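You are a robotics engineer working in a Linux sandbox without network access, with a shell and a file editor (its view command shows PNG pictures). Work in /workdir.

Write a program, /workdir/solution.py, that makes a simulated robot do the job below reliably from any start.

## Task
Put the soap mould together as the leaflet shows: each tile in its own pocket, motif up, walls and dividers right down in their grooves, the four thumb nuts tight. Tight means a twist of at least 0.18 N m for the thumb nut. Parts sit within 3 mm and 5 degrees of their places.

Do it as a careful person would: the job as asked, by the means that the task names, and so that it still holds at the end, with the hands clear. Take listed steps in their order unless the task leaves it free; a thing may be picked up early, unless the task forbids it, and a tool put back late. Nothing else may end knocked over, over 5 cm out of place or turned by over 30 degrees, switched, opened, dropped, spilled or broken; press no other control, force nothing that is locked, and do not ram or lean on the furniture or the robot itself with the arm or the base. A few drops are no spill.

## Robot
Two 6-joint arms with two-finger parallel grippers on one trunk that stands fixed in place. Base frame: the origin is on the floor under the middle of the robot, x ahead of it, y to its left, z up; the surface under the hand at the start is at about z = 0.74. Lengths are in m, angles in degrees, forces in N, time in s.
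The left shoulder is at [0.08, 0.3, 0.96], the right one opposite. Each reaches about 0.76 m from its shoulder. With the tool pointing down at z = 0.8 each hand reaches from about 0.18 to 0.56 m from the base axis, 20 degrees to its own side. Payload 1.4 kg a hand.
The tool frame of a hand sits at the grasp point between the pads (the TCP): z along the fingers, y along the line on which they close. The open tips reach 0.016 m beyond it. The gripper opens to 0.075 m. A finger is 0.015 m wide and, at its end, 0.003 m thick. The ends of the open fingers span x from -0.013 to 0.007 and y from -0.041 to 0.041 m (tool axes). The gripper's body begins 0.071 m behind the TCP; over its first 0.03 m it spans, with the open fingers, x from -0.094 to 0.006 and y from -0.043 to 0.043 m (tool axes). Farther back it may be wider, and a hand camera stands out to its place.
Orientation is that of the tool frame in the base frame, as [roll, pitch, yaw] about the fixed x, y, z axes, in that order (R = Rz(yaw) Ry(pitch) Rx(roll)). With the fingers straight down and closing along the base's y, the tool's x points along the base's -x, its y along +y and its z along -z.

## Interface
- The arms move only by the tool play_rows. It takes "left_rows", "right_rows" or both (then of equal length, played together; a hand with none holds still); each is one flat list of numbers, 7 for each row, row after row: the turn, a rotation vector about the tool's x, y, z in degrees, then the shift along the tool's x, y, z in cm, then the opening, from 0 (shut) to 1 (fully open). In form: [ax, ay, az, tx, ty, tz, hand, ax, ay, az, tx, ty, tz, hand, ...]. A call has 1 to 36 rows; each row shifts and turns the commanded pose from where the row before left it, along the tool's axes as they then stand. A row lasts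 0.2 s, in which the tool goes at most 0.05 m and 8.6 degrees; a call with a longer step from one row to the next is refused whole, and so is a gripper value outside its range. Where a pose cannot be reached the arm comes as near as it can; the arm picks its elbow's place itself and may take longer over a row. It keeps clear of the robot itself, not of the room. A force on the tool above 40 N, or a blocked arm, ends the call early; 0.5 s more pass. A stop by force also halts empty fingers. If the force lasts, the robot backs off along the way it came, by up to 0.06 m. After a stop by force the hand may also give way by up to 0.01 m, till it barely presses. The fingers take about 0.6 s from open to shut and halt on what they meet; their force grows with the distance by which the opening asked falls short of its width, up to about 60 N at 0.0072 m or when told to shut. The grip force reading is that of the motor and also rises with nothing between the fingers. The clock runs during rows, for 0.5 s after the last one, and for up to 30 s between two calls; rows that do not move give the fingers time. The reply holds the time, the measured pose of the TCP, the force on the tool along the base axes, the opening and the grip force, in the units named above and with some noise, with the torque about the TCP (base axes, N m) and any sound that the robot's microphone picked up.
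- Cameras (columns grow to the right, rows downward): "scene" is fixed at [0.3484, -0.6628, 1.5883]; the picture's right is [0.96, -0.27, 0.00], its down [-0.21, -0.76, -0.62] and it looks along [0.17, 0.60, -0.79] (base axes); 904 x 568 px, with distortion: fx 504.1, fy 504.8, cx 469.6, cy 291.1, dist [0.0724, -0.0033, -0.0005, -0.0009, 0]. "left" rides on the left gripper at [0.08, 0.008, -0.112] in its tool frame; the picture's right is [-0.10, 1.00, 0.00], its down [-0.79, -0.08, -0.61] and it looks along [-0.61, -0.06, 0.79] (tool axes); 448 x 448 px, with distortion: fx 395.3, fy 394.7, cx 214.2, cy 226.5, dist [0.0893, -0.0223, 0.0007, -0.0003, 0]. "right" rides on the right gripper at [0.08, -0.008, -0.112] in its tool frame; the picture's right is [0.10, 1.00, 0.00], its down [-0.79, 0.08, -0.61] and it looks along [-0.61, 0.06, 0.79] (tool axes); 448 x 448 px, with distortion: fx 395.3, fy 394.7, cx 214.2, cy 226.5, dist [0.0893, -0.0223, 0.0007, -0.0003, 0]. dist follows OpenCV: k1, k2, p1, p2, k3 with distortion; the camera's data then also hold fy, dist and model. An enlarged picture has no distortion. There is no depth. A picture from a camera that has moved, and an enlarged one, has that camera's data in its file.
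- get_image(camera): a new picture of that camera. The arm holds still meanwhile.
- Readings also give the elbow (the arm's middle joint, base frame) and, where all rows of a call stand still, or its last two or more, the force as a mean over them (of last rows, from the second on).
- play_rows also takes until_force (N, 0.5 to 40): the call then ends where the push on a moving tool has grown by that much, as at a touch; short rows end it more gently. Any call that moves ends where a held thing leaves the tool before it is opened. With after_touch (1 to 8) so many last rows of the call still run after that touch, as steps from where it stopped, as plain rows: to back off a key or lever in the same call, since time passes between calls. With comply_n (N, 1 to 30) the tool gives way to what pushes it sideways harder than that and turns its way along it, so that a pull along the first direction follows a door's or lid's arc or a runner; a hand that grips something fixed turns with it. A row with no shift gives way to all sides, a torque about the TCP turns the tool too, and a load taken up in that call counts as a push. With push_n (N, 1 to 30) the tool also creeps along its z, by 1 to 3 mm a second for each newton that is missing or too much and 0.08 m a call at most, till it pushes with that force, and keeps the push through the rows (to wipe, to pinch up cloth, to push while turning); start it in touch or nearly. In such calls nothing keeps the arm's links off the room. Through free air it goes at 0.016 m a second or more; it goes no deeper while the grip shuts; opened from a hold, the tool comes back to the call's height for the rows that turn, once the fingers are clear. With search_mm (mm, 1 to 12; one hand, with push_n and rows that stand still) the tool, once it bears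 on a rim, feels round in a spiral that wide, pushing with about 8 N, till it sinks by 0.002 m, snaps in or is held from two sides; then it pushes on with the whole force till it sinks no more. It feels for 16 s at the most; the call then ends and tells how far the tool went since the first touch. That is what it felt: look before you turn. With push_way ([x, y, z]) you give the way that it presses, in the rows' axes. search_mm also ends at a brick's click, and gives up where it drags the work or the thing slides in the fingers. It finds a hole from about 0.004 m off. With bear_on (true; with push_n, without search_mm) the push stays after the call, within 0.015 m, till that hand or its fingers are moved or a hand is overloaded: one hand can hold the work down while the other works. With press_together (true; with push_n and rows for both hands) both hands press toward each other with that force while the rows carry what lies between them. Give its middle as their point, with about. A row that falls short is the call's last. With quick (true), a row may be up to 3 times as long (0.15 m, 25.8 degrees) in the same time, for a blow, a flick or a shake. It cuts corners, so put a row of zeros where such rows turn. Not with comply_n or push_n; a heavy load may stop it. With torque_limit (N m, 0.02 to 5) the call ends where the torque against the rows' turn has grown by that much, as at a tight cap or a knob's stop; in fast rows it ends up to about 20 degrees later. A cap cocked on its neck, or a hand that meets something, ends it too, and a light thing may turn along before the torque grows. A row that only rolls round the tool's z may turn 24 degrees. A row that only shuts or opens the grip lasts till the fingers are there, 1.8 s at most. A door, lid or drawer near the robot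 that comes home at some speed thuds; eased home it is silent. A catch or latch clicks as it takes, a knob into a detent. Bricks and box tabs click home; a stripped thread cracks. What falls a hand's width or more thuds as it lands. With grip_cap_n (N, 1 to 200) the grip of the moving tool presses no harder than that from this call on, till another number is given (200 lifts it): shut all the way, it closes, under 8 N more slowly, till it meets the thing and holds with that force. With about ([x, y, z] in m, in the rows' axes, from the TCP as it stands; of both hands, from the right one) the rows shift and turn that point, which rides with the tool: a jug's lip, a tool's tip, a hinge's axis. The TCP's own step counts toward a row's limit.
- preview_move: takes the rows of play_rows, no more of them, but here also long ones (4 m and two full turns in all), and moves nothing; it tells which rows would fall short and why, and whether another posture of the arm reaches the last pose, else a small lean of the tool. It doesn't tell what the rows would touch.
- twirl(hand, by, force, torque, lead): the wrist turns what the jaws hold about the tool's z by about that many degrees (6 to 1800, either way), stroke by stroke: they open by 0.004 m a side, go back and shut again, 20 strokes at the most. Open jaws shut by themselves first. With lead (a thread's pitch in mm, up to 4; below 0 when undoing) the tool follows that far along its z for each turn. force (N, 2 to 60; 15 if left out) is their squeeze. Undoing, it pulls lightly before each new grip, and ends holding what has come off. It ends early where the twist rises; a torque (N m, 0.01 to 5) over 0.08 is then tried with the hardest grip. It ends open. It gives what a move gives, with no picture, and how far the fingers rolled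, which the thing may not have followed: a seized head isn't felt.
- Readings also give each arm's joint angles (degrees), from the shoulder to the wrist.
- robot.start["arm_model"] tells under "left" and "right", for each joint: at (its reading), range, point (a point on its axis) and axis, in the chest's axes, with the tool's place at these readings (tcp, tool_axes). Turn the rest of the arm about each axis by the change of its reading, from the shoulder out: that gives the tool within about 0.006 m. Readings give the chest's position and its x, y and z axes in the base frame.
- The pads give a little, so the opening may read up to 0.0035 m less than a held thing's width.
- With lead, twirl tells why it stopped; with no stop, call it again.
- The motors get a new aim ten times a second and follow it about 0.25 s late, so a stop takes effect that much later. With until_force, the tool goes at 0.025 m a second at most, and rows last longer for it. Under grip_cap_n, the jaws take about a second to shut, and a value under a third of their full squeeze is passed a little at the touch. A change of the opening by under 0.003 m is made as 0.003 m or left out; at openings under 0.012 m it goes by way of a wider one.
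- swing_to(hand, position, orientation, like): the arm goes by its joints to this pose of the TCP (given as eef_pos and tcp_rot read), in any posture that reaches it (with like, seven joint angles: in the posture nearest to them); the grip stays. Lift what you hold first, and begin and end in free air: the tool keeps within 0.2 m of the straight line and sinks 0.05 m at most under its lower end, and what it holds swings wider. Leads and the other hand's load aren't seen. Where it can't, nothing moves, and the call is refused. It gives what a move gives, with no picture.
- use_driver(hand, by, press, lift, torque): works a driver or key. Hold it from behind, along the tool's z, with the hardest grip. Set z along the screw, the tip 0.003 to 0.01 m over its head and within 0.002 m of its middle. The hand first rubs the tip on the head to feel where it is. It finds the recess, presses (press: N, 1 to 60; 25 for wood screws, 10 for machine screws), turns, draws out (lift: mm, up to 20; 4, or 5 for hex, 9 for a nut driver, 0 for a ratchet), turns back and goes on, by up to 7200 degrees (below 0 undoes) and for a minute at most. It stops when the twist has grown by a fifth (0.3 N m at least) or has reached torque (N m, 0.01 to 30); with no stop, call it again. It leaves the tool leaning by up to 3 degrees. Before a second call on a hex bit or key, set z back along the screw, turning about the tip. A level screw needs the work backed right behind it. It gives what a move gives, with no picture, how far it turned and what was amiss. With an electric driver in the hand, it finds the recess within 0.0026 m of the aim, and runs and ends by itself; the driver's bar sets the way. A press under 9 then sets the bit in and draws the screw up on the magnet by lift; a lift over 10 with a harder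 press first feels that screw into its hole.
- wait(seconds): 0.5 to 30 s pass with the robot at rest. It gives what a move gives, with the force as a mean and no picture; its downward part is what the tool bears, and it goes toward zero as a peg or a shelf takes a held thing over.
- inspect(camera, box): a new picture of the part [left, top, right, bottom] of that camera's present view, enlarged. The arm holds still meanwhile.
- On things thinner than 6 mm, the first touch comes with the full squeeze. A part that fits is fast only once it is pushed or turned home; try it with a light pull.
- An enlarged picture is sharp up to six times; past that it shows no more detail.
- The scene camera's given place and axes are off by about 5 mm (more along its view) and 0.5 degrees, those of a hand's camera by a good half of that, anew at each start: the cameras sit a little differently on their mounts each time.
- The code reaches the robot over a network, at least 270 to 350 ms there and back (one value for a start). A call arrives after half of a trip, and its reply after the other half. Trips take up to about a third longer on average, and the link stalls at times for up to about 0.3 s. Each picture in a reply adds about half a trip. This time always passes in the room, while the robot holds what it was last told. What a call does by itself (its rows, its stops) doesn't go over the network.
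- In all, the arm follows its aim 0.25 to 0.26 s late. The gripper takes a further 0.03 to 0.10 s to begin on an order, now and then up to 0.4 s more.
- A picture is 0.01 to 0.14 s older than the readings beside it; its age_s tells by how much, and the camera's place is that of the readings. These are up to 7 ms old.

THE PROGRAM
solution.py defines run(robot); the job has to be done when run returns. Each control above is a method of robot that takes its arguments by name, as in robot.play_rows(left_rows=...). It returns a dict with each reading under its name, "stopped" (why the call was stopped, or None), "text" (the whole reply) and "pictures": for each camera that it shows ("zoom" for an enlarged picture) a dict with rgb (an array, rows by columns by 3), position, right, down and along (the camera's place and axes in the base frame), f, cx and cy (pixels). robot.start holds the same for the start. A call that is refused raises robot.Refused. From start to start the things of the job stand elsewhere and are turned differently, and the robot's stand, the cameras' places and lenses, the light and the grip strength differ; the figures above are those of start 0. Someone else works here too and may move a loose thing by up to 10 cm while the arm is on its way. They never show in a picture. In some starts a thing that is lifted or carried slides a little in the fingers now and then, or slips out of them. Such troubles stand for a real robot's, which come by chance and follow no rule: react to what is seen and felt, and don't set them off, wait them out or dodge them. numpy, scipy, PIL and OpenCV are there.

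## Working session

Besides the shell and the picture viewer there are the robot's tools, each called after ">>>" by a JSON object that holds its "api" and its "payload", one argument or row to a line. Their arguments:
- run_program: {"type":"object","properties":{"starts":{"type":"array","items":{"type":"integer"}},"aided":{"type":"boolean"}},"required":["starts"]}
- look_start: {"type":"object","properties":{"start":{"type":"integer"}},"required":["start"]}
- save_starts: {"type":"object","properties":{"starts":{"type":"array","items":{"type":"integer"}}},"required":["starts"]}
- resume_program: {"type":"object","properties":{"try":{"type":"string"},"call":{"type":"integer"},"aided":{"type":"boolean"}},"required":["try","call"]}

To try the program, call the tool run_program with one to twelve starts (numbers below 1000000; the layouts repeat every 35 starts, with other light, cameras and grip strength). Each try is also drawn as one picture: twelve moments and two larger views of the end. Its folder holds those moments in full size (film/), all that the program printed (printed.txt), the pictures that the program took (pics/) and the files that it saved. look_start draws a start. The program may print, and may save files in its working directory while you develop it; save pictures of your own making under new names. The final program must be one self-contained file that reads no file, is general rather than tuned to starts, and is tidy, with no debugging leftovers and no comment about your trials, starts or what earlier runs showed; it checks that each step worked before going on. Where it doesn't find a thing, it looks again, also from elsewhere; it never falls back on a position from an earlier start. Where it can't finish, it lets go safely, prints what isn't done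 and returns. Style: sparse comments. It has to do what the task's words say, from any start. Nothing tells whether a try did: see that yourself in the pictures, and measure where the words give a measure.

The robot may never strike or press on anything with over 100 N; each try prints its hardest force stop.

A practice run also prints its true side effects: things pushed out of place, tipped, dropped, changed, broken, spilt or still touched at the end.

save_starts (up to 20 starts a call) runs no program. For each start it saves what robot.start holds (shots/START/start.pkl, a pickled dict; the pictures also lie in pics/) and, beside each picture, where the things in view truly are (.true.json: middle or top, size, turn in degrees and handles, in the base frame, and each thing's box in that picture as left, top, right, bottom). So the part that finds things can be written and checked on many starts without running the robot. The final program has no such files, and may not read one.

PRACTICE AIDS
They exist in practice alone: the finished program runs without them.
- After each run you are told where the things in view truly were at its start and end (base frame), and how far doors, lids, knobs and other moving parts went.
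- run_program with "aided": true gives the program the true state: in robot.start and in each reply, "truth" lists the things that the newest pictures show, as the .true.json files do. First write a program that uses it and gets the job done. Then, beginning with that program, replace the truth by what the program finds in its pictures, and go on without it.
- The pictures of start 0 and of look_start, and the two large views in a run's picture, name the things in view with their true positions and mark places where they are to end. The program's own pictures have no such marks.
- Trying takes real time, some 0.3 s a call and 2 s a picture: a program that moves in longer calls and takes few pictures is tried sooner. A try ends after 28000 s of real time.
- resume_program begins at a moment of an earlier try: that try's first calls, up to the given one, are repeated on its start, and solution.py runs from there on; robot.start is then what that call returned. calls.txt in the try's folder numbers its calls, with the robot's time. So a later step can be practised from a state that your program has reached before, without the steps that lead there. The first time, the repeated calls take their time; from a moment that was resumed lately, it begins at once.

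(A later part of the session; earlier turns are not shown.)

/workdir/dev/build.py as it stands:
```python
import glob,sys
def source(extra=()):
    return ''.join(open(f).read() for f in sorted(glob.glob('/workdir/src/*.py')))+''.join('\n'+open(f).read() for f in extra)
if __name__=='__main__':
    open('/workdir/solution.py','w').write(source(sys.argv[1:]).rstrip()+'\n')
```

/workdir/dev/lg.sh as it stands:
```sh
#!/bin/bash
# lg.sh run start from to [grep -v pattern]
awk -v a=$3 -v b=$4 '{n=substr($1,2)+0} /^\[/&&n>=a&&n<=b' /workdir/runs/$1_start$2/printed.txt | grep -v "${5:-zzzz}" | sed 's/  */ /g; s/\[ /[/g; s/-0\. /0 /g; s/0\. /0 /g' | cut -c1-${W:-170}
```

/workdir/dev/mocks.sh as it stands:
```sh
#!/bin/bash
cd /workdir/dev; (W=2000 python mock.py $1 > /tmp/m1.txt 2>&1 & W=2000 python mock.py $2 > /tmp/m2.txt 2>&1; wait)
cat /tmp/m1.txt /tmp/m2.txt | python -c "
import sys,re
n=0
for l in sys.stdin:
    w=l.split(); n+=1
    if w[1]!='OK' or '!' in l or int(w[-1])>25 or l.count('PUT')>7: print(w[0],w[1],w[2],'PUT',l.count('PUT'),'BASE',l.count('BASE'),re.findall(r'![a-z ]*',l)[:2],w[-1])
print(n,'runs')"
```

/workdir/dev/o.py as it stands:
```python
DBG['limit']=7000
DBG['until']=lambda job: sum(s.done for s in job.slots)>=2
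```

```bash
cd /workdir && echo "DBG['limit']=7000" > dev/o.py && python dev/build.py dev/debug.py dev/main.py dev/o.py && python -c "import ast;ast.parse(open('solution.py').read())" && rm -rf /tmp/src_055 && cp -r src /tmp/src_055 && (time bash dev/mocks.sh "0 4 8 13" "25 30 31 34") 2>&1 | tail -14
```

```text
Traceback (most recent call last):
  File "<string>", line 6, in <module>
    if w[1]!='OK' or '!' in l or int(w[-1])>25 or l.count('PUT')>7: print(w[0],w[1],w[2],'PUT',l.count('PUT'),'BASE',l.count('BASE'),re.findall(r'![a-z ]*',l)[:2],w[-1])
       ~^^^
IndexError: list index out of range
Traceback (most recent PUT 0 BASE 0 [] last):
File "/workdir/dev/mock.py", line PUT 0 BASE 0 [] <module>
if not j.advance(): PUT 0 BASE 0 [] break

real	0m1.714s
user	0m2.905s
sys	0m0.152s
```

```bash
cd /workdir && cat dev/mocks.sh dev/mock.py; python dev/mock.py 0 2>&1 | tail -12
```

```text
#!/bin/bash
cd /workdir/dev; (W=2000 python mock.py $1 > /tmp/m1.txt 2>&1 & W=2000 python mock.py $2 > /tmp/m2.txt 2>&1; wait)
cat /tmp/m1.txt /tmp/m2.txt | python -c "
import sys,re
n=0
for l in sys.stdin:
    w=l.split(); n+=1
    if w[1]!='OK' or '!' in l or int(w[-1])>25 or l.count('PUT')>7: print(w[0],w[1],w[2],'PUT',l.count('PUT'),'BASE',l.count('BASE'),re.findall(r'![a-z ]*',l)[:2],w[-1])
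print(n,'runs')"
from core import *
import os
from layouts import things as tt
class R:
    class Refused(Exception): pass
    def __init__(s,n): s.start=pickle.load(open(f'/workdir/shots/{n}/start.pkl','rb'))
def xy(T): return '(%.2f,%.2f,%.0f)'%(T[0,3],T[1,3],yaw_of(T)/DEG)
class Mock(Job):
    def setup(s,n):
        T=truth_things(tt(n)); s.log=[]
        for t in [s.base,s.rack]+s.parts:
            u=[u for u in T if u.name==t.name]
            if u and t.kind!='nut':
                T.remove(u[0]); t.T=u[0].T; s.things.append(t)
                if 'divider' in t.kind: t.attach(s.rack)
        rng=np.random.default_rng(n); x0=min(footprint(t).real.min() for t in s.things)
        for t in s.lost():
            for k in range(999):
                c=complex(rng.uniform(max(x0,.23),x0+.1+k*3e-4),rng.uniform(-.1-k*1e-3,.15) if t.kind=='nut' else rng.uniform(-.5,-.1))
                if gaps(t.shape.size,np.array([c]),0,s.things).min()>.018: break
            t.T=flat(c.real,c.imag,TABLE,0); s.things.append(t)
        s.outline,s.rack_home=border(s.things),s.rack.T
    def pick(s,w):
        w.part.handled+=1; w.arm.tool.T=w.pick(); w.part.attach(w.arm.tool); w.part.T=inverse(w.grasp); w.arm.held,w.arm.width,w.arm.tries,w.arm.way=w.part,w.width-.001,0,w; s.c=w.cost
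    def put_down(s,arm,goal,blindly=False):
        p=arm.held; arm.held=None; p.parent=None; p.T=goal; s.log.append(f'PUT {p.name}{xy(goal)}:{s.c:.0f}')
    def place(s,arm,slot,where):
        p=arm.held; arm.held=None; p.parent=s.base; p.T=where.copy(); slot.part=p; s.log.append(f'{p.name[0]}{arm.name[0].upper()}{s.c:.0f}')
    def hand_over(s,g,t,W): s.pick(t); s.log.append('HANDOVER '+t.part.name)
    def tighten(s,slot):
        arm,tilt,a,b,_=strokes(s.rig.arms,slot.part); slot.tight=True; s.log[-1]+='/%.0f'%((a-b)/DEG)
    def slide(s,arm,thing,touch,move,hook):
        s.log.append(f'SLIDE {thing.name}{int(bool(hook))}{(((move@thing.T)-thing.T)[:2,3]*100).round().astype(int).tolist()}r{yaw_of(move)/DEG:.0f}t%.0f'%(np.arccos(-touch[2,2])/DEG)); thing.T=move@thing.T
    def drag_base(s,target):
        studs=[np.r_[sl.poses[0][:2,3],.062] for sl in s.steps[-1]]
        for share in (1,.6,.3):
            goal=between(s.base.world,target,share)
            if base_drag(s.rig.arms,s.base,goal,studs,s.around(s.base,*s.riders(s.base))): break
        else: raise Trouble('no drag '+xy(s.base.T)+xy(target))
        s.log.append(f'BASE{xy(s.base.T)}>{xy(goal)}'+('' if share==1 else str(share))); s.base.T=goal
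    def search(s): pass
if __name__=='__main__':
  for n in list(map(int,sys.argv[1:])) or range(35):
    n%=35
    j=Mock(R(n)); j.setup(n); t0=time.time(); ok='OK'
    bad=0
    for i in range(120):
        try:
            if not j.advance(): break
        except Trouble as e:
            bad+=1; j.log.append('!'+str(e)[:40])
            if bad>5: ok='FAIL'; pickle.dump([(t.kind,t.name,t.world) for t in j.things],open(f'/tmp/fail{n}.pkl','wb')); break
    else: ok='LOOP'
    print(n,ok,'%.0fs'%(time.time()-t0),' '.join(j.log)[-int(os.environ.get('W',420)):],'rack %.0f'%(gap(j.rack.T,j.rack_home)[0]*1e3),flush=True)
    if not j.advance(): break
           ~~~~~~~~~^^
  File "/workdir/src/80_job.py", line 207, in advance
    self.arrange()
    ~~~~~~~~~~~~^^
  File "/workdir/src/80_job.py", line 99, in arrange
    self.drag_base(target)
    ~~~~~~~~~~~~~~^^^^^^^^
  File "/workdir/dev/mock.py", line 38, in drag_base
    if base_drag(s.rig.arms,s.base,goal,studs,s.around(s.base,*s.riders(s.base))): break
       ~~~~~~~~~^^^^^^^^^^^^^^^^^^^^^^^^^^^^^^^^^^^^^^^^^^^^^^^^^^^^^^^^^^^^^^^^^
TypeError: base_drag() missing 1 required positional argument: 'things'
```

```bash
cd /workdir && sed -i 's/base_drag(s.rig.arms,s.base,goal,studs,s.around/base_drag(s.rig.arms,s.base,goal,studs,0.026,s.around/' dev/mock.py && (time bash dev/mocks.sh "0 4 8 13" "25 30 31 34") 2>&1 | tail -14
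```

```text
8 runs

real	1m0.971s
user	1m57.794s
sys	0m0.581s
```

>>> {"api": "run_program", "payload": {
  "starts": [210,211,212,213,214,215,216,217,218,219]
}}

```text
start 210: the program ran to its end; ended at 1986 s after 1037 calls; force stops 0; side effects: none; picture: runs/055_start210/film.png
truly, at the start (base frame, m): mould base middle [0.473, 0.01, 0.786], turned -91.0 degrees; pink motif tile middle [0.427, -0.271, 0.747], turned -91.0 degrees; yellow motif tile middle [0.348, -0.412, 0.747], turned 116.0 degrees; teal motif tile middle [0.441, -0.185, 0.747], turned 20.0 degrees; purple motif tile middle [0.351, -0.167, 0.747], turned -99.0 degrees; orange motif tile middle [0.467, -0.384, 0.747], turned -172.0 degrees; blue motif tile middle [0.33, -0.288, 0.747], turned -3.0 degrees; long wall middle [0.342, 0.332, 0.765], turned -92.0 degrees; end wall middle [0.45, 0.329, 0.765], turned 86.0 degrees; cross divider middle [0.592, 0.322, 0.771], turned -95.0 degrees; clamp bar middle [0.564, -0.263, 0.745], turned -89.0 degrees; long wall middle [0.399, 0.298, 0.765], turned 87.0 degrees; end wall middle [0.494, 0.348, 0.765], turned -97.0 degrees; cross divider middle [0.632, 0.319, 0.771], turned -95.0 degrees; clamp bar middle [0.672, -0.072, 0.745], turned 79.0 degrees; long divider middle [0.553, 0.325, 0.771], turned -95.0 degrees
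truly, at the end (base frame, m): mould base middle [0.448, 0.028, 0.786], turned -91.0 degrees; pink motif tile middle [0.488, 0.084, 0.762], turned -91.0 degrees; yellow motif tile middle [0.486, 0.028, 0.762], turned 89.0 degrees; teal motif tile middle [0.484, -0.03, 0.762], turned -91.0 degrees; purple motif tile middle [0.41, 0.086, 0.762], turned -91.0 degrees; orange motif tile middle [0.409, 0.03, 0.762], turned -91.0 degrees; blue motif tile middle [0.408, -0.028, 0.762], turned 89.0 degrees; long wall middle [0.531, 0.027, 0.785], turned 89.0 degrees; end wall middle [0.45, 0.117, 0.785], turned 179.0 degrees; cross divider middle [0.448, 0.057, 0.785], turned 179.0 degrees; clamp bar middle [0.444, -0.076, 0.815], turned -2.0 degrees; long wall middle [0.364, 0.031, 0.785], turned -91.0 degrees; end wall middle [0.445, -0.061, 0.785], turned -1.0 degrees; cross divider middle [0.448, 0.0, 0.785], turned 179.0 degrees; clamp bar middle [0.45, 0.133, 0.815], turned -1.0 degrees; long divider middle [0.448, 0.029, 0.785], turned 89.0 degrees
w by the amount asked; the commanded pose is now the measured one
[1033 3093s] TEXT ["right joints allow a turn about the tool's z of: [210.0, -20.0]", 'stopped in row 6 (right hand): the torque grew by the amount asked; the commanded pose is now the measured one']
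[1033 3093s]   twist True 0.45 [-0.14, 0.13, -0.06] w 23.2 60.3
The mould is put together.
[1037 3101s] END 19 done; MB 211 cpu 193
                                                                                                                                                                                                                                                                                                                                                                                                                                                                                                                                                                                                                                                                                                                                                                                                                                                                                                                                                                                                                                                                                                                                                                                                                                                                                                                                                                                                                                                                                                                                                                                                                                                                                                                                                                                                                                                                                                                                                                                                                                                                                                                                                                                    .

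start 211: the program ran to its end; ended at 1919 s after 986 calls; force stops 0; side effects: none; picture: runs/055_start211/film.png
truly, at the start (base frame, m): mould base middle [0.468, -0.07, 0.786], turned -98.0 degrees; pink motif tile middle [0.427, -0.388, 0.747], turned -16.0 degrees; teal motif tile middle [0.44, -0.258, 0.747], turned -90.0 degrees; purple motif tile middle [0.297, -0.284, 0.747], turned -112.0 degrees; orange motif tile middle [0.409, -0.545, 0.747], turned 178.0 degrees; blue motif tile middle [0.312, -0.399, 0.747], turned -20.0 degrees; long wall middle [0.284, 0.182, 0.765], turned -98.0 degrees; end wall middle [0.4, 0.251, 0.765], turned 88.0 degrees; cross divider middle [0.589, 0.23, 0.771], turned -107.0 degrees; clamp bar middle [0.546, -0.376, 0.745], turned 83.0 degrees; long wall middle [0.342, 0.226, 0.765], turned 86.0 degrees; end wall middle [0.463, 0.218, 0.765], turned -85.0 degrees; cross divider middle [0.627, 0.218, 0.771], turned -107.0 degrees; clamp bar middle [0.657, -0.204, 0.745], turned -83.0 degrees; long divider middle [0.551, 0.241, 0.771], turned -107.0 degrees; thumb nut middle [0.298, 0.019, 0.747], turned -48.0 degrees
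truly, at the end (base frame, m): mould base middle [0.412, -0.041, 0.786], turned -87.0 degrees; pink motif tile middle [0.447, 0.018, 0.762], turned -87.0 degrees; teal motif tile middle [0.453, -0.096, 0.762], turned -87.0 degrees; purple motif tile middle [0.371, 0.014, 0.762], turned -87.0 degrees; orange motif tile middle [0.373, -0.043, 0.762], turned -87.0 degrees; blue motif tile middle [0.376, -0.101, 0.762], turned 93.0 degrees; long wall middle [0.328, -0.045, 0.785], turned -87.0 degrees; end wall middle [0.417, -0.13, 0.785], turned 3.0 degrees; cross divider middle [0.411, -0.012, 0.785], turned -177.0 degrees; clamp bar middle [0.417, -0.145, 0.815], turned -177.0 degrees; long wall middle [0.495, -0.037, 0.785], turned 93.0 degrees; end wall middle [0.407, 0.048, 0.785], turned -177.0 degrees; cross divider middle [0.413, -0.07, 0.785], turned -177.0 degrees; clamp bar middle [0.405, 0.063, 0.815], turned 3.0 degrees; long divider middle [0.412, -0.041, 0.785], turned 93.0 degrees; thumb nut middle [0.333, -0.15, 0.827], turned -158.0 degrees
22, 0.05] w 24.4 54.6
[978 2900s]   twist True 0.45 [0.17, 0.13, 0.01] w 24.4 54.9
[979 2909s]   twist True 0.45 [0.22, -0.1, 0.05] w 24.4 54.9
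[980 2918s]   twist True 0.45 [-0.19, -0.04, 0.04] w 24.4 54.8
[981 2927s]   twist True 0.45 [-0.21, 0.27, 0.14] w 24.4 54.9
[982 2939s]   twist True 0.45 [-0.03, 0.14, 0.39] w 23.4 55.0
The mould is put together.
[986 2948s] END 19 done; MB 261 cpu 184
                                                                                                                                                                                                                                                                                                                                                                                                                                                                                                                                                                                                                                                                                                                                                                                                                                                                                                                                                                                                                                                                                                                                                                                                                                                                                                                                                                                                                                                                                                                                                                                                                                                                                                                                                                                                                                                                                                                                                                                                                                                                                                                                                                                    .

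start 212: the program ran to its end; ended at 2051 s after 1069 calls; force stops 0; side effects: none; picture: runs/055_start212/film.png
truly, at the start (base frame, m): mould base middle [0.523, 0.044, 0.786], turned -90.0 degrees; pink motif tile middle [0.43, -0.283, 0.747], turned -118.0 degrees; yellow motif tile middle [0.34, -0.407, 0.747], turned 48.0 degrees; teal motif tile middle [0.46, -0.188, 0.747], turned 12.0 degrees; purple motif tile middle [0.355, -0.142, 0.747], turned 133.0 degrees; orange motif tile middle [0.479, -0.412, 0.747], turned 15.0 degrees; blue motif tile middle [0.33, -0.282, 0.747], turned -28.0 degrees; long wall middle [0.349, 0.406, 0.765], turned -92.0 degrees; end wall middle [0.539, 0.367, 0.765], turned 93.0 degrees; cross divider middle [0.648, 0.276, 0.771], turned -114.0 degrees; clamp bar middle [0.546, -0.245, 0.745], turned -94.0 degrees; long wall middle [0.404, 0.312, 0.765], turned 88.0 degrees; end wall middle [0.455, 0.289, 0.765], turned -87.0 degrees; cross divider middle [0.685, 0.26, 0.771], turned -114.0 degrees; clamp bar middle [0.665, -0.203, 0.745], turned -78.0 degrees; long divider middle [0.612, 0.293, 0.771], turned -114.0 degrees
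truly, at the end (base frame, m): mould base middle [0.432, 0.011, 0.786], turned -86.0 degrees; pink motif tile middle [0.468, 0.071, 0.762], turned -86.0 degrees; yellow motif tile middle [0.471, 0.014, 0.762], turned 94.0 degrees; teal motif tile middle [0.475, -0.043, 0.762], turned 94.0 degrees; purple motif tile middle [0.39, 0.066, 0.762], turned 94.0 degrees; orange motif tile middle [0.394, 0.009, 0.762], turned 94.0 degrees; blue motif tile middle [0.397, -0.048, 0.762], turned -86.0 degrees; long wall middle [0.349, 0.005, 0.785], turned -86.0 degrees; end wall middle [0.427, 0.1, 0.785], turned -176.0 degrees; cross divider middle [0.431, 0.039, 0.785], turned -176.0 degrees; clamp bar middle [0.439, -0.092, 0.815], turned 4.0 degrees; long wall middle [0.516, 0.016, 0.785], turned 94.0 degrees; end wall middle [0.439, -0.078, 0.785], turned 4.0 degrees; cross divider middle [0.435, -0.017, 0.785], turned -176.0 degrees; clamp bar middle [0.427, 0.116, 0.815], turned -176.0 degrees; long divider middle [0.433, 0.011, 0.785], turned 94.0 degrees
 by the amount asked; the commanded pose is now the measured one
[1065 3213s] TEXT ["right joints allow a turn about the tool's z of: [210.0, -30.0]", 'stopped in row 8 (right hand): the torque grew by the amount asked; the commanded pose is now the measured one']
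[1065 3213s]   twist True 0.45 [-0.01, -0.26, -0.05] w 23.4 58.2
The mould is put together.
[1069 3221s] END 19 done; MB 263 cpu 203
                                                                                                                                                                                                                                                                                                                                                                                                                                                                                                                                                                                                                                                                                                                                                                                                                                                                                                                                                                                                                                                                                                                                                                                                                                                                                                                                                                                                                                                                                                                                                                                                                                                                                                                                                                                                                                                                                                                                                                                                                                                                                                                                                                                    .

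start 213: the program ran to its end; ended at 2202 s after 1129 calls; force stops 0; side effects: none; picture: runs/055_start213/film.png
truly, at the start (base frame, m): mould base middle [0.63, -0.091, 0.786], turned -146.0 degrees; pink motif tile middle [0.498, -0.418, 0.747], turned 82.0 degrees; yellow motif tile middle [0.423, -0.521, 0.747], turned -168.0 degrees; teal motif tile middle [0.512, -0.315, 0.747], turned -91.0 degrees; purple motif tile middle [0.416, -0.299, 0.747], turned -74.0 degrees; orange motif tile middle [0.512, -0.511, 0.747], turned -99.0 degrees; blue motif tile middle [0.378, -0.392, 0.747], turned -103.0 degrees; long wall middle [0.371, 0.293, 0.765], turned -84.0 degrees; end wall middle [0.498, 0.21, 0.765], turned 93.0 degrees; cross divider middle [0.657, 0.198, 0.771], turned -94.0 degrees; clamp bar middle [0.604, -0.379, 0.745], turned -99.0 degrees; long wall middle [0.434, 0.19, 0.765], turned 93.0 degrees; end wall middle [0.54, 0.174, 0.765], turned -88.0 degrees; cross divider middle [0.696, 0.195, 0.771], turned -94.0 degrees; clamp bar middle [0.775, -0.339, 0.745], turned 9.0 degrees; long divider middle [0.617, 0.201, 0.771], turned -94.0 degrees
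truly, at the end (base frame, m): mould base middle [0.439, -0.016, 0.786], turned -89.0 degrees; pink motif tile middle [0.477, 0.041, 0.762], turned 91.0 degrees; yellow motif tile middle [0.478, -0.015, 0.762], turned -89.0 degrees; teal motif tile middle [0.478, -0.072, 0.762], turned -89.0 degrees; purple motif tile middle [0.399, 0.04, 0.762], turned -89.0 degrees; orange motif tile middle [0.4, -0.016, 0.762], turned -89.0 degrees; blue motif tile middle [0.401, -0.074, 0.762], turned -89.0 degrees; long wall middle [0.356, -0.017, 0.785], turned -89.0 degrees; end wall middle [0.438, 0.073, 0.785], turned -179.0 degrees; cross divider middle [0.439, 0.013, 0.785], turned 1.0 degrees; clamp bar middle [0.441, -0.12, 0.815], turned -179.0 degrees; long wall middle [0.523, -0.015, 0.785], turned 91.0 degrees; end wall middle [0.44, -0.105, 0.785], turned 1.0 degrees; cross divider middle [0.439, -0.044, 0.785], turned -179.0 degrees; clamp bar middle [0.437, 0.089, 0.815], turned 1.0 degrees; long divider middle [0.44, -0.016, 0.785], turned -89.0 degrees
ew by the amount asked; the commanded pose is now the measured one
[1125 3403s] TEXT ["right joints allow a turn about the tool's z of: [220.0, -10.0]", 'stopped in row 4 (right hand): the torque grew by the amount asked; the commanded pose is now the measured one']
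[1125 3403s]   twist True 0.45 [-0.07, 0.1, -0.07] w 24.2 51.9
The mould is put together.
[1129 3410s] END 19 done; MB 248 cpu 200
                                                                                                                                                                                                                                                                                                                                                                                                                                                                                                                                                                                                                                                                                                                                                                                                                                                                                                                                                                                                                                                                                                                                                                                                                                                                                                                                                                                                                                                                                                                                                                                                                                                                                                                                                                                                                                                                                                                                                                                                                                                                                                                                                                                    .

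start 214: the program ran to its end; ended at 2488 s after 1176 calls; force stops 16, the hardest at 58 N; side effects: none; picture: runs/055_start214/film.png
truly, at the start (base frame, m): mould base middle [0.473, -0.028, 0.786], turned 54.0 degrees; pink motif tile middle [0.419, -0.416, 0.747], turned -164.0 degrees; yellow motif tile middle [0.282, -0.407, 0.747], turned 72.0 degrees; teal motif tile middle [0.353, -0.277, 0.747], turned -85.0 degrees; purple motif tile middle [0.264, -0.189, 0.747], turned -89.0 degrees; orange motif tile middle [0.384, -0.511, 0.747], turned -80.0 degrees; blue motif tile middle [0.245, -0.292, 0.747], turned -67.0 degrees; long wall middle [0.23, 0.234, 0.765], turned -81.0 degrees; end wall middle [0.438, 0.235, 0.765], turned 82.0 degrees; cross divider middle [0.583, 0.267, 0.771], turned -110.0 degrees; clamp bar middle [0.537, -0.253, 0.745], turned -6.0 degrees; long wall middle [0.303, 0.294, 0.765], turned 90.0 degrees; end wall middle [0.37, 0.287, 0.765], turned -92.0 degrees; cross divider middle [0.62, 0.253, 0.771], turned -110.0 degrees; clamp bar middle [0.645, -0.406, 0.745], turned -157.0 degrees; long divider middle [0.545, 0.28, 0.771], turned -110.0 degrees
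truly, at the end (base frame, m): mould base middle [0.42, 0.002, 0.786], turned 92.0 degrees; pink motif tile middle [0.383, -0.056, 0.762], turned -88.0 degrees; teal motif tile middle [0.379, 0.057, 0.762], turned -88.0 degrees; purple motif tile middle [0.46, -0.054, 0.762], turned 92.0 degrees; orange motif tile middle [0.458, 0.003, 0.762], turned -88.0 degrees; blue motif tile middle [0.456, 0.06, 0.762], turned 93.0 degrees; long wall middle [0.504, 0.005, 0.785], turned 92.0 degrees; end wall middle [0.423, -0.087, 0.785], turned 2.0 degrees; cross divider middle [0.421, -0.027, 0.785], turned -178.0 degrees; clamp bar middle [0.416, 0.106, 0.815], turned 2.0 degrees; long wall middle [0.336, -0.001, 0.785], turned -88.0 degrees; end wall middle [0.416, 0.091, 0.785], turned -178.0 degrees; cross divider middle [0.418, 0.03, 0.785], turned 2.0 degrees; clamp bar middle [0.424, -0.102, 0.815], turned -178.0 degrees; long divider middle [0.42, 0.002, 0.785], turned 92.0 degrees; thumb nut middle [0.499, 0.109, 0.827], turned -18.0 degrees
ose is now the measured one
[1172 3509s] TEXT ["left joints allow a turn about the tool's z of: [80.0, -150.0]", 'stops so far: 16, the hardest at 58 N', 'stopped in row 8 (left hand): the torque grew by the amount asked; the commanded pose is now the measured one']
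[1172 3509s]   twist True 0.45 [0.05, -0.28, 0.01] w 23.5 57.1
The mould is put together.
[1176 3515s] END 19 done; MB 272 cpu 239
                                                                                                                                                                                                                                                                                                                                                                                                                                                                                                                                                                                                                                                                                                                                                                                                                                                                                                                                                                                                                                                                                                                                                                                                                                                                                                                                                                                                                                                                                                                                                                                                                                                                                                                                                                                                                                                                                                                                                                                                                                                                                                                                                                                    .

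start 215: the program ran to its end; ended at 2239 s after 1147 calls; force stops 0; side effects: none; picture: runs/055_start215/film.png
truly, at the start (base frame, m): mould base middle [0.534, -0.057, 0.786], turned 168.0 degrees; pink motif tile middle [0.451, -0.383, 0.747], turned -79.0 degrees; yellow motif tile middle [0.426, -0.547, 0.747], turned 174.0 degrees; teal motif tile middle [0.489, -0.269, 0.747], turned -62.0 degrees; purple motif tile middle [0.343, -0.316, 0.747], turned -80.0 degrees; orange motif tile middle [0.383, -0.466, 0.747], turned -91.0 degrees; blue motif tile middle [0.343, -0.393, 0.747], turned -97.0 degrees; long wall middle [0.325, 0.201, 0.765], turned -92.0 degrees; end wall middle [0.431, 0.184, 0.765], turned 100.0 degrees; cross divider middle [0.606, 0.235, 0.771], turned -107.0 degrees; clamp bar middle [0.618, -0.491, 0.745], turned -67.0 degrees; long wall middle [0.375, 0.219, 0.765], turned 89.0 degrees; end wall middle [0.506, 0.27, 0.765], turned -91.0 degrees; cross divider middle [0.644, 0.223, 0.771], turned -107.0 degrees; clamp bar middle [0.719, -0.273, 0.745], turned -162.0 degrees; long divider middle [0.568, 0.246, 0.771], turned -107.0 degrees
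truly, at the end (base frame, m): mould base middle [0.421, -0.037, 0.786], turned -179.0 degrees; pink motif tile middle [0.478, -0.075, 0.762], turned 1.0 degrees; yellow motif tile middle [0.422, -0.076, 0.762], turned 1.0 degrees; teal motif tile middle [0.365, -0.077, 0.762], turned 1.0 degrees; purple motif tile middle [0.478, 0.002, 0.762], turned 1.0 degrees; orange motif tile middle [0.421, 0.002, 0.762], turned 1.0 degrees; blue motif tile middle [0.363, 0.0, 0.762], turned 1.0 degrees; long wall middle [0.423, -0.121, 0.785], turned 1.0 degrees; end wall middle [0.511, -0.036, 0.785], turned 91.0 degrees; cross divider middle [0.45, -0.037, 0.785], turned 91.0 degrees; clamp bar middle [0.318, -0.038, 0.815], turned 91.0 degrees; long wall middle [0.42, 0.046, 0.785], turned -179.0 degrees; end wall middle [0.332, -0.038, 0.785], turned -89.0 degrees; cross divider middle [0.393, -0.038, 0.785], turned 91.0 degrees; clamp bar middle [0.525, -0.037, 0.815], turned -90.0 degrees; long divider middle [0.422, -0.038, 0.785], turned -180.0 degrees
1141 3484s]   twist True 0.45 [0.09, -0.11, 0.01] w 23.4 54.0
[1142 3494s]   twist True 0.45 [-0.42, 0.19, 0.14] w 23.4 54.3
[1143 3507s] STOPPED play_rows stopped in row 8 (right hand): the torque grew by the amount asked; the commanded pose is now the measured one
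[1143 3507s]   twist True 0.45 [-0.09, 0.29, 0.01] w 23.4 54.2
The mould is put together.
[1147 3522s] END 19 done; MB 253 cpu 201
                                                                                                                                                                                                                                                                                                                                                                                                                                                                                                                                                                                                                                                                                                                                                                                                                                                                                                                                                                                                                                                                                                                                                                                                                                                                                                                                                                                                                                                                                                                                                                                                                                                                                                                                                                                                                                                                                                                                                                                                                                                                                                                                                                                    .

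start 216: the program ran to its end; ended at 2220 s after 1155 calls; force stops 0; side effects: none; picture: runs/055_start216/film.png
truly, at the start (base frame, m): mould base middle [0.47, -0.17, 0.786], turned 8.0 degrees; pink motif tile middle [0.387, -0.416, 0.747], turned -107.0 degrees; yellow motif tile middle [0.336, -0.636, 0.747], turned -28.0 degrees; teal motif tile middle [0.37, -0.335, 0.747], turned -95.0 degrees; purple motif tile middle [0.275, -0.381, 0.747], turned -58.0 degrees; orange motif tile middle [0.359, -0.528, 0.747], turned -94.0 degrees; blue motif tile middle [0.242, -0.51, 0.747], turned -97.0 degrees; long wall middle [0.216, 0.126, 0.765], turned -95.0 degrees; end wall middle [0.336, 0.089, 0.765], turned 94.0 degrees; cross divider middle [0.544, 0.113, 0.771], turned -98.0 degrees; clamp bar middle [0.465, -0.418, 0.745], turned -90.0 degrees; long wall middle [0.292, 0.059, 0.765], turned 94.0 degrees; end wall middle [0.409, 0.156, 0.765], turned -102.0 degrees; cross divider middle [0.584, 0.107, 0.771], turned -98.0 degrees; clamp bar middle [0.582, -0.5, 0.745], turned 108.0 degrees; long divider middle [0.504, 0.119, 0.771], turned -98.0 degrees
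truly, at the end (base frame, m): mould base middle [0.402, -0.078, 0.786], turned -6.0 degrees; pink motif tile middle [0.349, -0.034, 0.762], turned -6.0 degrees; teal motif tile middle [0.462, -0.046, 0.762], turned -6.0 degrees; purple motif tile middle [0.341, -0.11, 0.762], turned -6.0 degrees; orange motif tile middle [0.398, -0.117, 0.762], turned -6.0 degrees; blue motif tile middle [0.454, -0.122, 0.762], turned -6.0 degrees; long wall middle [0.393, -0.161, 0.785], turned -6.0 degrees; end wall middle [0.49, -0.088, 0.785], turned 84.0 degrees; cross divider middle [0.43, -0.082, 0.785], turned -96.0 degrees; clamp bar middle [0.298, -0.066, 0.815], turned 84.0 degrees; long wall middle [0.411, 0.005, 0.785], turned 174.0 degrees; end wall middle [0.313, -0.069, 0.785], turned -96.0 degrees; cross divider middle [0.373, -0.075, 0.785], turned -96.0 degrees; clamp bar middle [0.504, -0.088, 0.815], turned -96.0 degrees; long divider middle [0.401, -0.078, 0.785], turned -6.0 degrees; thumb nut middle [0.496, -0.172, 0.827], turned -28.0 degrees
ew by the amount asked; the commanded pose is now the measured one
[1151 3548s] TEXT ["right joints allow a turn about the tool's z of: [110.0, -130.0]", 'stopped in row 3 (right hand): the torque grew by the amount asked; the commanded pose is now the measured one']
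[1151 3548s]   twist True 0.45 [0.08, -0.11, 0.0] w 23.5 53.1
The mould is put together.
[1155 3556s] END 19 done; MB 262 cpu 212
                                                                                                                                                                                                                                                                                                                                                                                                                                                                                                                                                                                                                                                                                                                                                                                                                                                                                                                                                                                                                                                                                                                                                                                                                                                                                                                                                                                                                                                                                                                                                                                                                                                                                                                                                                                                                                                                                                                                                                                                                                                                                                                                                                                    .

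start 217: the program ran to its end; ended at 1797 s after 969 calls; force stops 0; side effects: none; picture: runs/055_start217/film.png
truly, at the start (base frame, m): mould base middle [0.427, -0.029, 0.786], turned 86.0 degrees; pink motif tile middle [0.367, -0.356, 0.747], turned -97.0 degrees; yellow motif tile middle [0.283, -0.449, 0.747], turned 12.0 degrees; teal motif tile middle [0.362, -0.235, 0.747], turned 142.0 degrees; purple motif tile middle [0.256, -0.26, 0.747], turned 57.0 degrees; orange motif tile middle [0.365, -0.543, 0.747], turned -110.0 degrees; blue motif tile middle [0.266, -0.356, 0.747], turned -93.0 degrees; long wall middle [0.248, 0.221, 0.765], turned -91.0 degrees; end wall middle [0.347, 0.213, 0.765], turned 96.0 degrees; cross divider middle [0.501, 0.212, 0.771], turned -93.0 degrees; clamp bar middle [0.45, -0.286, 0.745], turned -85.0 degrees; long wall middle [0.29, 0.22, 0.765], turned 92.0 degrees; end wall middle [0.404, 0.215, 0.765], turned -100.0 degrees; cross divider middle [0.541, 0.21, 0.771], turned -93.0 degrees; clamp bar middle [0.62, -0.4, 0.745], turned 5.0 degrees; long divider middle [0.461, 0.214, 0.771], turned -93.0 degrees
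truly, at the end (base frame, m): mould base middle [0.426, -0.028, 0.786], turned 87.0 degrees; pink motif tile middle [0.384, -0.082, 0.762], turned -93.0 degrees; yellow motif tile middle [0.388, -0.026, 0.762], turned 87.0 degrees; teal motif tile middle [0.391, 0.031, 0.762], turned 87.0 degrees; purple motif tile middle [0.461, -0.087, 0.762], turned 87.0 degrees; orange motif tile middle [0.465, -0.031, 0.762], turned -93.0 degrees; blue motif tile middle [0.468, 0.027, 0.762], turned 86.0 degrees; long wall middle [0.342, -0.023, 0.785], turned -94.0 degrees; end wall middle [0.421, -0.117, 0.785], turned -3.0 degrees; cross divider middle [0.425, -0.056, 0.785], turned -3.0 degrees; clamp bar middle [0.42, -0.131, 0.815], turned -3.0 degrees; long wall middle [0.51, -0.033, 0.785], turned 87.0 degrees; end wall middle [0.432, 0.061, 0.785], turned 177.0 degrees; cross divider middle [0.429, 0.001, 0.785], turned 177.0 degrees; clamp bar middle [0.433, 0.076, 0.815], turned -4.0 degrees; long divider middle [0.427, -0.027, 0.785], turned 86.0 degrees
e grew by the amount asked; the commanded pose is now the measured one
[965 2902s] TEXT ["left joints allow a turn about the tool's z of: [50.0, -40.0]", 'stopped in row 3 (left hand): the torque grew by the amount asked; the commanded pose is now the measured one']
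[965 2902s]   twist True 0.45 [-0.24, -0.28, -0.18] w 24.1 52.1
The mould is put together.
[969 2914s] END 19 done; MB 224 cpu 168
                                                                                                                                                                                                                                                                                                                                                                                                                                                                                                                                                                                                                                                                                                                                                                                                                                                                                                                                                                                                                                                                                                                                                                                                                                                                                                                                                                                                                                                                                                                                                                                                                                                                                                                                                                                                                                                                                                                                                                                                                                                                                                                                                                                    .

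start 218: the program ran to its end; ended at 1951 s after 1007 calls; force stops 0; side effects: none; picture: runs/055_start218/film.png
truly, at the start (base frame, m): mould base middle [0.46, -0.046, 0.786], turned 86.0 degrees; pink motif tile middle [0.362, -0.429, 0.747], turned 37.0 degrees; yellow motif tile middle [0.249, -0.471, 0.747], turned -48.0 degrees; teal motif tile middle [0.505, -0.305, 0.747], turned -113.0 degrees; purple motif tile middle [0.283, -0.293, 0.747], turned 81.0 degrees; orange motif tile middle [0.268, -0.58, 0.747], turned -94.0 degrees; blue motif tile middle [0.265, -0.371, 0.747], turned -103.0 degrees; long wall middle [0.217, 0.178, 0.765], turned -93.0 degrees; end wall middle [0.445, 0.224, 0.765], turned 88.0 degrees; cross divider middle [0.538, 0.235, 0.771], turned -81.0 degrees; clamp bar middle [0.474, -0.552, 0.745], turned 76.0 degrees; long wall middle [0.277, 0.18, 0.765], turned 83.0 degrees; end wall middle [0.382, 0.256, 0.765], turned -74.0 degrees; cross divider middle [0.578, 0.241, 0.771], turned -81.0 degrees; clamp bar middle [0.605, -0.425, 0.745], turned -87.0 degrees; long divider middle [0.499, 0.229, 0.771], turned -81.0 degrees
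truly, at the end (base frame, m): mould base middle [0.42, -0.035, 0.786], turned 90.0 degrees; pink motif tile middle [0.381, -0.093, 0.762], turned 90.0 degrees; yellow motif tile middle [0.381, -0.036, 0.762], turned -90.0 degrees; teal motif tile middle [0.381, 0.021, 0.762], turned -90.0 degrees; purple motif tile middle [0.458, -0.092, 0.762], turned -90.0 degrees; orange motif tile middle [0.458, -0.035, 0.762], turned -90.0 degrees; blue motif tile middle [0.458, 0.021, 0.762], turned 90.0 degrees; long wall middle [0.503, -0.036, 0.785], turned 90.0 degrees; end wall middle [0.42, 0.053, 0.785], turned 180.0 degrees; cross divider middle [0.42, -0.065, 0.785], turned 0.0 degrees; clamp bar middle [0.421, -0.139, 0.815], turned -180.0 degrees; long wall middle [0.336, -0.036, 0.785], turned -90.0 degrees; end wall middle [0.421, -0.125, 0.785], turned 0.0 degrees; cross divider middle [0.42, -0.008, 0.785], turned 0.0 degrees; clamp bar middle [0.419, 0.069, 0.815], turned 0.0 degrees; long divider middle [0.42, -0.036, 0.785], turned -90.0 degrees
grew by the amount asked; the commanded pose is now the measured one
[1003 3075s] TEXT ["left joints allow a turn about the tool's z of: [150.0, -90.0]", 'stopped in row 8 (left hand): the torque grew by the amount asked; the commanded pose is now the measured one']
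[1003 3075s]   twist True 0.45 [0.11, -0.07, 0.07] w 23.8 50.4
The mould is put together.
[1007 3083s] END 19 done; MB 292 cpu 181
                                                                                                                                                                                                                                                                                                                                                                                                                                                                                                                                                                                                                                                                                                                                                                                                                                                                                                                                                                                                                                                                                                                                                                                                                                                                                                                                                                                                                                                                                                                                                                                                                                                                                                                                                                                                                                                                                                                                                                                                                                                                                                                                                                                    .

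start 219: the program ran to its end; ended at 2139 s after 1108 calls; force stops 0; side effects: none; picture: runs/055_start219/film.png
truly, at the start (base frame, m): mould base middle [0.482, -0.015, 0.786], turned 172.0 degrees; pink motif tile middle [0.348, -0.387, 0.747], turned -81.0 degrees; yellow motif tile middle [0.252, -0.503, 0.747], turned -132.0 degrees; teal motif tile middle [0.43, -0.21, 0.747], turned -105.0 degrees; purple motif tile middle [0.287, -0.182, 0.747], turned 10.0 degrees; orange motif tile middle [0.396, -0.521, 0.747], turned -2.0 degrees; blue motif tile middle [0.293, -0.276, 0.747], turned -171.0 degrees; long wall middle [0.241, 0.216, 0.765], turned -97.0 degrees; end wall middle [0.335, 0.264, 0.765], turned 90.0 degrees; cross divider middle [0.551, 0.2, 0.771], turned -98.0 degrees; clamp bar middle [0.479, -0.378, 0.745], turned -98.0 degrees; long wall middle [0.3, 0.226, 0.765], turned 89.0 degrees; end wall middle [0.416, 0.26, 0.765], turned -75.0 degrees; cross divider middle [0.591, 0.195, 0.771], turned -98.0 degrees; clamp bar middle [0.728, -0.373, 0.745], turned -106.0 degrees; long divider middle [0.511, 0.206, 0.771], turned -98.0 degrees
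truly, at the end (base frame, m): mould base middle [0.409, -0.015, 0.786], turned -179.0 degrees; pink motif tile middle [0.466, -0.053, 0.762], turned 1.0 degrees; yellow motif tile middle [0.41, -0.054, 0.762], turned 0.0 degrees; teal motif tile middle [0.352, -0.054, 0.762], turned 1.0 degrees; purple motif tile middle [0.466, 0.024, 0.762], turned 1.0 degrees; orange motif tile middle [0.409, 0.024, 0.762], turned -180.0 degrees; blue motif tile middle [0.352, 0.022, 0.762], turned 0.0 degrees; long wall middle [0.41, -0.099, 0.785], turned 1.0 degrees; end wall middle [0.32, -0.016, 0.785], turned -89.0 degrees; cross divider middle [0.438, -0.015, 0.785], turned 90.0 degrees; clamp bar middle [0.305, -0.016, 0.815], turned -90.0 degrees; long wall middle [0.408, 0.068, 0.785], turned -180.0 degrees; end wall middle [0.498, -0.015, 0.785], turned 90.0 degrees; cross divider middle [0.38, -0.015, 0.785], turned -90.0 degrees; clamp bar middle [0.514, -0.014, 0.815], turned -90.0 degrees; long divider middle [0.409, -0.015, 0.785], turned -180.0 degrees
 grew by the amount asked; the commanded pose is now the measured one
[1104 3380s] TEXT ["left joints allow a turn about the tool's z of: [10.0, -230.0]", 'stopped in row 7 (left hand): the torque grew by the amount asked; the commanded pose is now the measured one']
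[1104 3380s]   twist True 0.45 [0.22, 0.11, 0.05] w 23.6 59.9
The mould is put together.
[1108 3387s] END 19 done; MB 258 cpu 202
                                                                                                                                                                                                                                                                                                                                                                                                                                                                                                                                                                                                                                                                                                                                                                                                                                                                                                                                                                                                                                                                                                                                                                                                                                                                                                                                                                                                                                                                                                                                                                                                                                                                                                                                                                                                                                                                                                                                                                                                                                                                                                                                                                                    .
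```

```bash
cd /workdir; for s in 210 211 212 213 214 215 216 217 218 219; do echo "== $s"; grep -h "!!\|CRASH\|STOPPED" runs/055_start$s/printed.txt | grep -v "torque grew" | cut -c1-150 | head -40; done
```

```text
== 210
[124 307s] !! in pick the orange is not where it was
== 211
== 212
[174 360s] !! in place the right arm cannot reach there
[486 1043s] !! in slide the rack is not where it was
== 213
[160 334s] STOPPED play_rows stopped in row 24 (right hand): the held thing left the tool; the commanded pose is now the measured one
[160 334s] !! in drag_base stopped in row 24 (right hand): the held thing left the tool; the commanded pose is now the measured one
[319 608s] STOPPED play_rows stopped in row 9 (right hand): the held thing left the tool; the commanded pose is now the measured one
[319 608s] !! in place the blue slipped out of the fingers
[680 1477s] !! in slide the bar is not where it was
== 214
[428 933s] !! in slide the rack is not where it was
[805 2269s] STOPPED play_rows stopped in row 15 (right hand): the force on the tool passed its limit at 48 N (the readings are from after the stop); t
[805 2269s] !! in pick stopped in row 15 (right hand): the force on the tool passed its limit at 48 N (the readings are from after the stop); the comm
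[817 2294s] STOPPED play_rows stopped in row 1 (right hand): the force on the tool passed its limit at 49 N (the readings are from after the stop); th
[817 2294s] !! in pick stopped in row 1 (right hand): the force on the tool passed its limit at 49 N (the readings are from after the stop); the comma
[828 2321s] STOPPED play_rows stopped in row 15 (right hand): the force on the tool passed its limit at 46 N (the readings are from after the stop); t
[828 2321s] !! in pick stopped in row 15 (right hand): the force on the tool passed its limit at 46 N (the readings are from after the stop); the comm
[838 2350s] STOPPED play_rows stopped in row 15 (right hand): the force on the tool passed its limit at 48 N (the readings are from after the stop); t
[838 2350s] !! in pick stopped in row 15 (right hand): the force on the tool passed its limit at 48 N (the readings are from after the stop); the comm
[848 2373s] STOPPED play_rows stopped in row 15 (right hand): the force on the tool passed its limit at 51 N (the readings are from after the stop); t
[848 2373s] !! in pick stopped in row 15 (right hand): the force on the tool passed its limit at 51 N (the readings are from after the stop); the comm
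[860 2402s] STOPPED play_rows stopped in row 1 (right hand): the force on the tool passed its limit at 49 N (the readings are from after the stop); th
[860 2402s] !! in pick stopped in row 1 (right hand): the force on the tool passed its limit at 49 N (the readings are from after the stop); the comma
[873 2434s] STOPPED play_rows stopped in row 1 (right hand): the force on the tool passed its limit at 47 N (the readings are from after the stop); th
[873 2434s] !! in pick stopped in row 1 (right hand): the force on the tool passed its limit at 47 N (the readings are from after the stop); the comma
[885 2460s] STOPPED play_rows stopped in row 1 (right hand): the force on the tool passed its limit at 57 N (the readings are from after the stop); th
[885 2460s] !! in pick stopped in row 1 (right hand): the force on the tool passed its limit at 57 N (the readings are from after the stop); the comma
[896 2486s] STOPPED play_rows stopped in row 15 (right hand): the force on the tool passed its limit at 50 N (the readings are from after the stop); t
[896 2486s] !! in pick stopped in row 15 (right hand): the force on the tool passed its limit at 50 N (the readings are from after the stop); the comm
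[904 2504s] STOPPED play_rows stopped in row 23 (right hand): the force on the tool passed its limit at 54 N (the readings are from after the stop); t
[904 2504s] !! in pick stopped in row 23 (right hand): the force on the tool passed its limit at 54 N (the readings are from after the stop); the comm
[912 2524s] STOPPED play_rows stopped in row 21 (right hand): the force on the tool passed its limit at 48 N (the readings are from after the stop); t
[912 2524s] !! in pick stopped in row 21 (right hand): the force on the tool passed its limit at 48 N (the readings are from after the stop); the comm
[922 2546s] STOPPED play_rows stopped in row 15 (right hand): the force on the tool passed its limit at 45 N (the readings are from after the stop); t
[922 2546s] !! in pick stopped in row 15 (right hand): the force on the tool passed its limit at 45 N (the readings are from after the stop); the comm
[932 2575s] STOPPED play_rows stopped in row 14 (right hand): the force on the tool passed its limit at 44 N (the readings are from after the stop); t
[932 2575s] !! in pick stopped in row 14 (right hand): the force on the tool passed its limit at 44 N (the readings are from after the stop); the comm
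[944 2603s] STOPPED play_rows stopped in row 1 (right hand): the force on the tool passed its limit at 47 N (the readings are from after the stop); th
[944 2603s] !! in pick stopped in row 1 (right hand): the force on the tool passed its limit at 47 N (the readings are from after the stop); the comma
[957 2632s] STOPPED play_rows stopped in row 1 (right hand): the force on the tool passed its limit at 58 N (the readings are from after the stop); th
[957 2632s] !! in pick stopped in row 1 (right hand): the force on the tool passed its limit at 58 N (the readings are from after the stop); the comma
[968 2655s] STOPPED play_rows stopped in row 14 (right hand): the force on the tool passed its limit at 47 N (the readings are from after the stop); t
[968 2655s] !! in pick stopped in row 14 (right hand): the force on the tool passed its limit at 47 N (the readings are from after the stop); the comm
== 215
[123 301s] !! in drag_base the right arm cannot reach there
[505 1089s] !! in pick the hand does not get down to the cross divider
[898 2575s] !! in place the nut is not where it should be
== 216
[138 319s] STOPPED play_rows stopped in row 24 (right hand): the held thing left the tool; the commanded pose is now the measured one
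[138 319s] !! in put_down the nut slipped out of the fingers
[465 986s] STOPPED play_rows stopped in row 9 (left hand): the force on the tool changed by as much as was asked; the commanded pose now lies on the r
[467 991s] !! in place the end wall is not where it should be
[565 1256s] STOPPED play_rows stopped in row 7 (left hand): the force on the tool changed by as much as was asked; the commanded pose now lies on the 
[568 1270s] STOPPED play_rows stopped in row 4 (left hand): the force on the tool changed by as much as was asked; the commanded pose now lies on the 
== 217
[97 256s] STOPPED play_rows stopped in row 7 (right hand): the held thing left the tool; the commanded pose is now the measured one
[97 256s] !! in place the orange slipped out of the fingers
== 218
[219 464s] STOPPED play_rows stopped in row 1 (right hand): the held thing left the tool; the commanded pose is now the measured one
[219 464s] !! in place the blue slipped out of the fingers
== 219
[358 753s] !! in place the long wall does not go home
```

```bash
cd /workdir && W=210 bash dev/lg.sh 055 214 795 832 twist; echo ...; W=210 bash dev/lg.sh 055 214 957 990 twist; ls runs/055_start214/pics | awk -F_ '$1>=0' | tail -3; sed -n '798,818p' runs/055_start214/calls.txt | cut -c1-200
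```

```text
[797 2247s] fit follow_nut 0.74/489 base 0.65/22 [-0.1 0.4 0 0 0 0 ] [0 0 0.3 0 0.1 0 ]
[800 2257s] STOPPED play_rows stopped in row 3 (left hand): the torque grew by the amount asked; the commanded pose is now the measured one
[800 2257s] TEXT ["left joints allow a turn about the tool's z of: [230.0, -10.0]", 'stopped in row 3 (left hand): the torque grew by the amount asked; the commanded pose is now the measured one']
[803 2262s] > return_rack
[803 2262s] > pick right nut(0.221,-0.106,0.740,-0) cost 2.8 lean 0 tilt 5 at 2 open 42
[805 2269s] STOPPED play_rows stopped in row 15 (right hand): the force on the tool passed its limit at 48 N (the readings are from after the stop); the commanded pose is now the measured one
[805 2269s] TEXT ["right joints allow a turn about the tool's z of: [80.0, -160.0]", 'stops so far: 1, the hardest at 48 N', 'stopped in row 15 (right hand): the force on the tool passed its limit at 48 N (the 
[805 2269s] !! in pick stopped in row 15 (right hand): the force on the tool passed its limit at 48 N (the readings are from after the stop); the commanded pose is now the measured one
[805 2269s] > recover
[806 2271s] TEXT ["right joints allow a turn about the tool's z of: [80.0, -160.0]", 'stops so far: 1, the hardest at 48 N']
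[806 2271s] > search
[807 2274s] TEXT ["right joints allow a turn about the tool's z of: [20.0, -220.0]", 'stops so far: 1, the hardest at 48 N']
[812 2281s] TEXT ["left joints allow a turn about the tool's z of: [170.0, -70.0]", 'stops so far: 1, the hardest at 48 N']
[813 2282s] found LOST []
[813 2282s] > return_rack
[813 2283s] > pick right nut(0.221,-0.106,0.740,-0) cost 1.4 lean 0 tilt 5 at 2 open 42
[814 2285s] TEXT ["left joints allow a turn about the tool's z of: [120.0, -120.0]", 'stops so far: 1, the hardest at 48 N']
[816 2290s] fit sight 0.76/57 nut 0.00/0 [0 0 0 0 0 -0.]|nut 0.76/57 [-4.7 -1.8 0 0 0 0.1] [-0.5 0.2 0.1 0 0 0 ]
[817 2294s] STOPPED play_rows stopped in row 1 (right hand): the force on the tool passed its limit at 49 N (the readings are from after the stop); the commanded pose is now the measured one
[817 2294s] TEXT ["right joints allow a turn about the tool's z of: [80.0, -160.0]", 'stops so far: 2, the hardest at 49 N', 'stopped in row 1 (right hand): the force on the tool passed its limit at 49 N (the r
[817 2294s] !! in pick stopped in row 1 (right hand): the force on the tool passed its limit at 49 N (the readings are from after the stop); the commanded pose is now the measured one
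[817 2294s] > recover
[819 2297s] > search
[826 2313s] found LOST []
[826 2313s] > return_rack
[826 2313s] > pick right nut(0.217,-0.108,0.740,0) cost 0.3 lean 0 tilt 5 at 2 open 42
[828 2321s] STOPPED play_rows stopped in row 15 (right hand): the force on the tool passed its limit at 46 N (the readings are from after the stop); the commanded pose is now the measured one
[828 2321s] !! in pick stopped in row 15 (right hand): the force on the tool passed its limit at 46 N (the readings are from after the stop); the commanded pose is now the measured one
[828 2321s] > recover
[829 2324s] > search
...
[957 2632s] STOPPED play_rows stopped in row 1 (right hand): the force on the tool passed its limit at 58 N (the readings are from after the stop); the commanded pose is now the measured one
[957 2632s] !! in pick stopped in row 1 (right hand): the force on the tool passed its limit at 58 N (the readings are from after the stop); the commanded pose is now the measured one
[957 2632s] > recover
[959 2635s] > search
[966 2647s] found LOST []
[966 2647s] > return_rack
[966 2647s] > pick right nut(0.217,-0.107,0.740,0) cost 4.1 lean 0 tilt 5 at 2 open 42
[968 2655s] STOPPED play_rows stopped in row 14 (right hand): the force on the tool passed its limit at 47 N (the readings are from after the stop); the commanded pose is now the measured one
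[968 2655s] !! in pick stopped in row 14 (right hand): the force on the tool passed its limit at 47 N (the readings are from after the stop); the commanded pose is now the measured one
[968 2655s] > recover
[969 2658s] > search
[976 2670s] found LOST []
[976 2670s] > return_rack
[976 2670s] > pick right nut(0.217,-0.107,0.740,0) cost 3.0 lean 0 tilt 5 at 2 open 42
[979 2678s] fit sight 0.75/57 nut 0.00/0 [0 0 0 0 0 -0.]|nut 0.75/57 [2.4 0.8 0 0 0 0 ] [-1.6 -0.1 3. 0 0.1 0 ]
[981 2685s] fit sight 0.75/62 nut 0.00/0 [0 0 0 0 0 -0.]|nut 0.75/62 [1.6 0.3 0 0 0 0 ] [0.5 -0.2 1. 0 0 0 ]
[983 2692s] fit sight 0.74/70 nut 0.67/5 [-0.2 -1.3 0 0 0 -0.1]|nut 0.75/64 [-0.6 0.7 0 0 0 0 ] [-0.6 0 0.3 0 0 0 ]
[990 2706s] > place right slot nut (-0.104,-0.084,0.086,-160)
997_right.png
999_right.json
999_right.png
798 1570.6 s play_rows
799 1572.3 s play_rows
800 1573.9 s play_rows
801 1575.2 s play_rows
802 1576.5 s play_rows
803 1578.0 s play_rows
804 1581.4 s play_rows
805 1586.3 s play_rows
806 1587.5 s play_rows
807 1591.1 s play_rows
808 1591.5 s get_image
809 1594.5 s play_rows
810 1594.9 s get_image
811 1598.2 s play_rows
812 1601.6 s play_rows
813 1601.9 s get_image
814 1606.1 s play_rows
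815 1610.2 s play_rows
816 1610.6 s get_image
817 1612.2 s play_rows
818 1613.4 s play_rows
```

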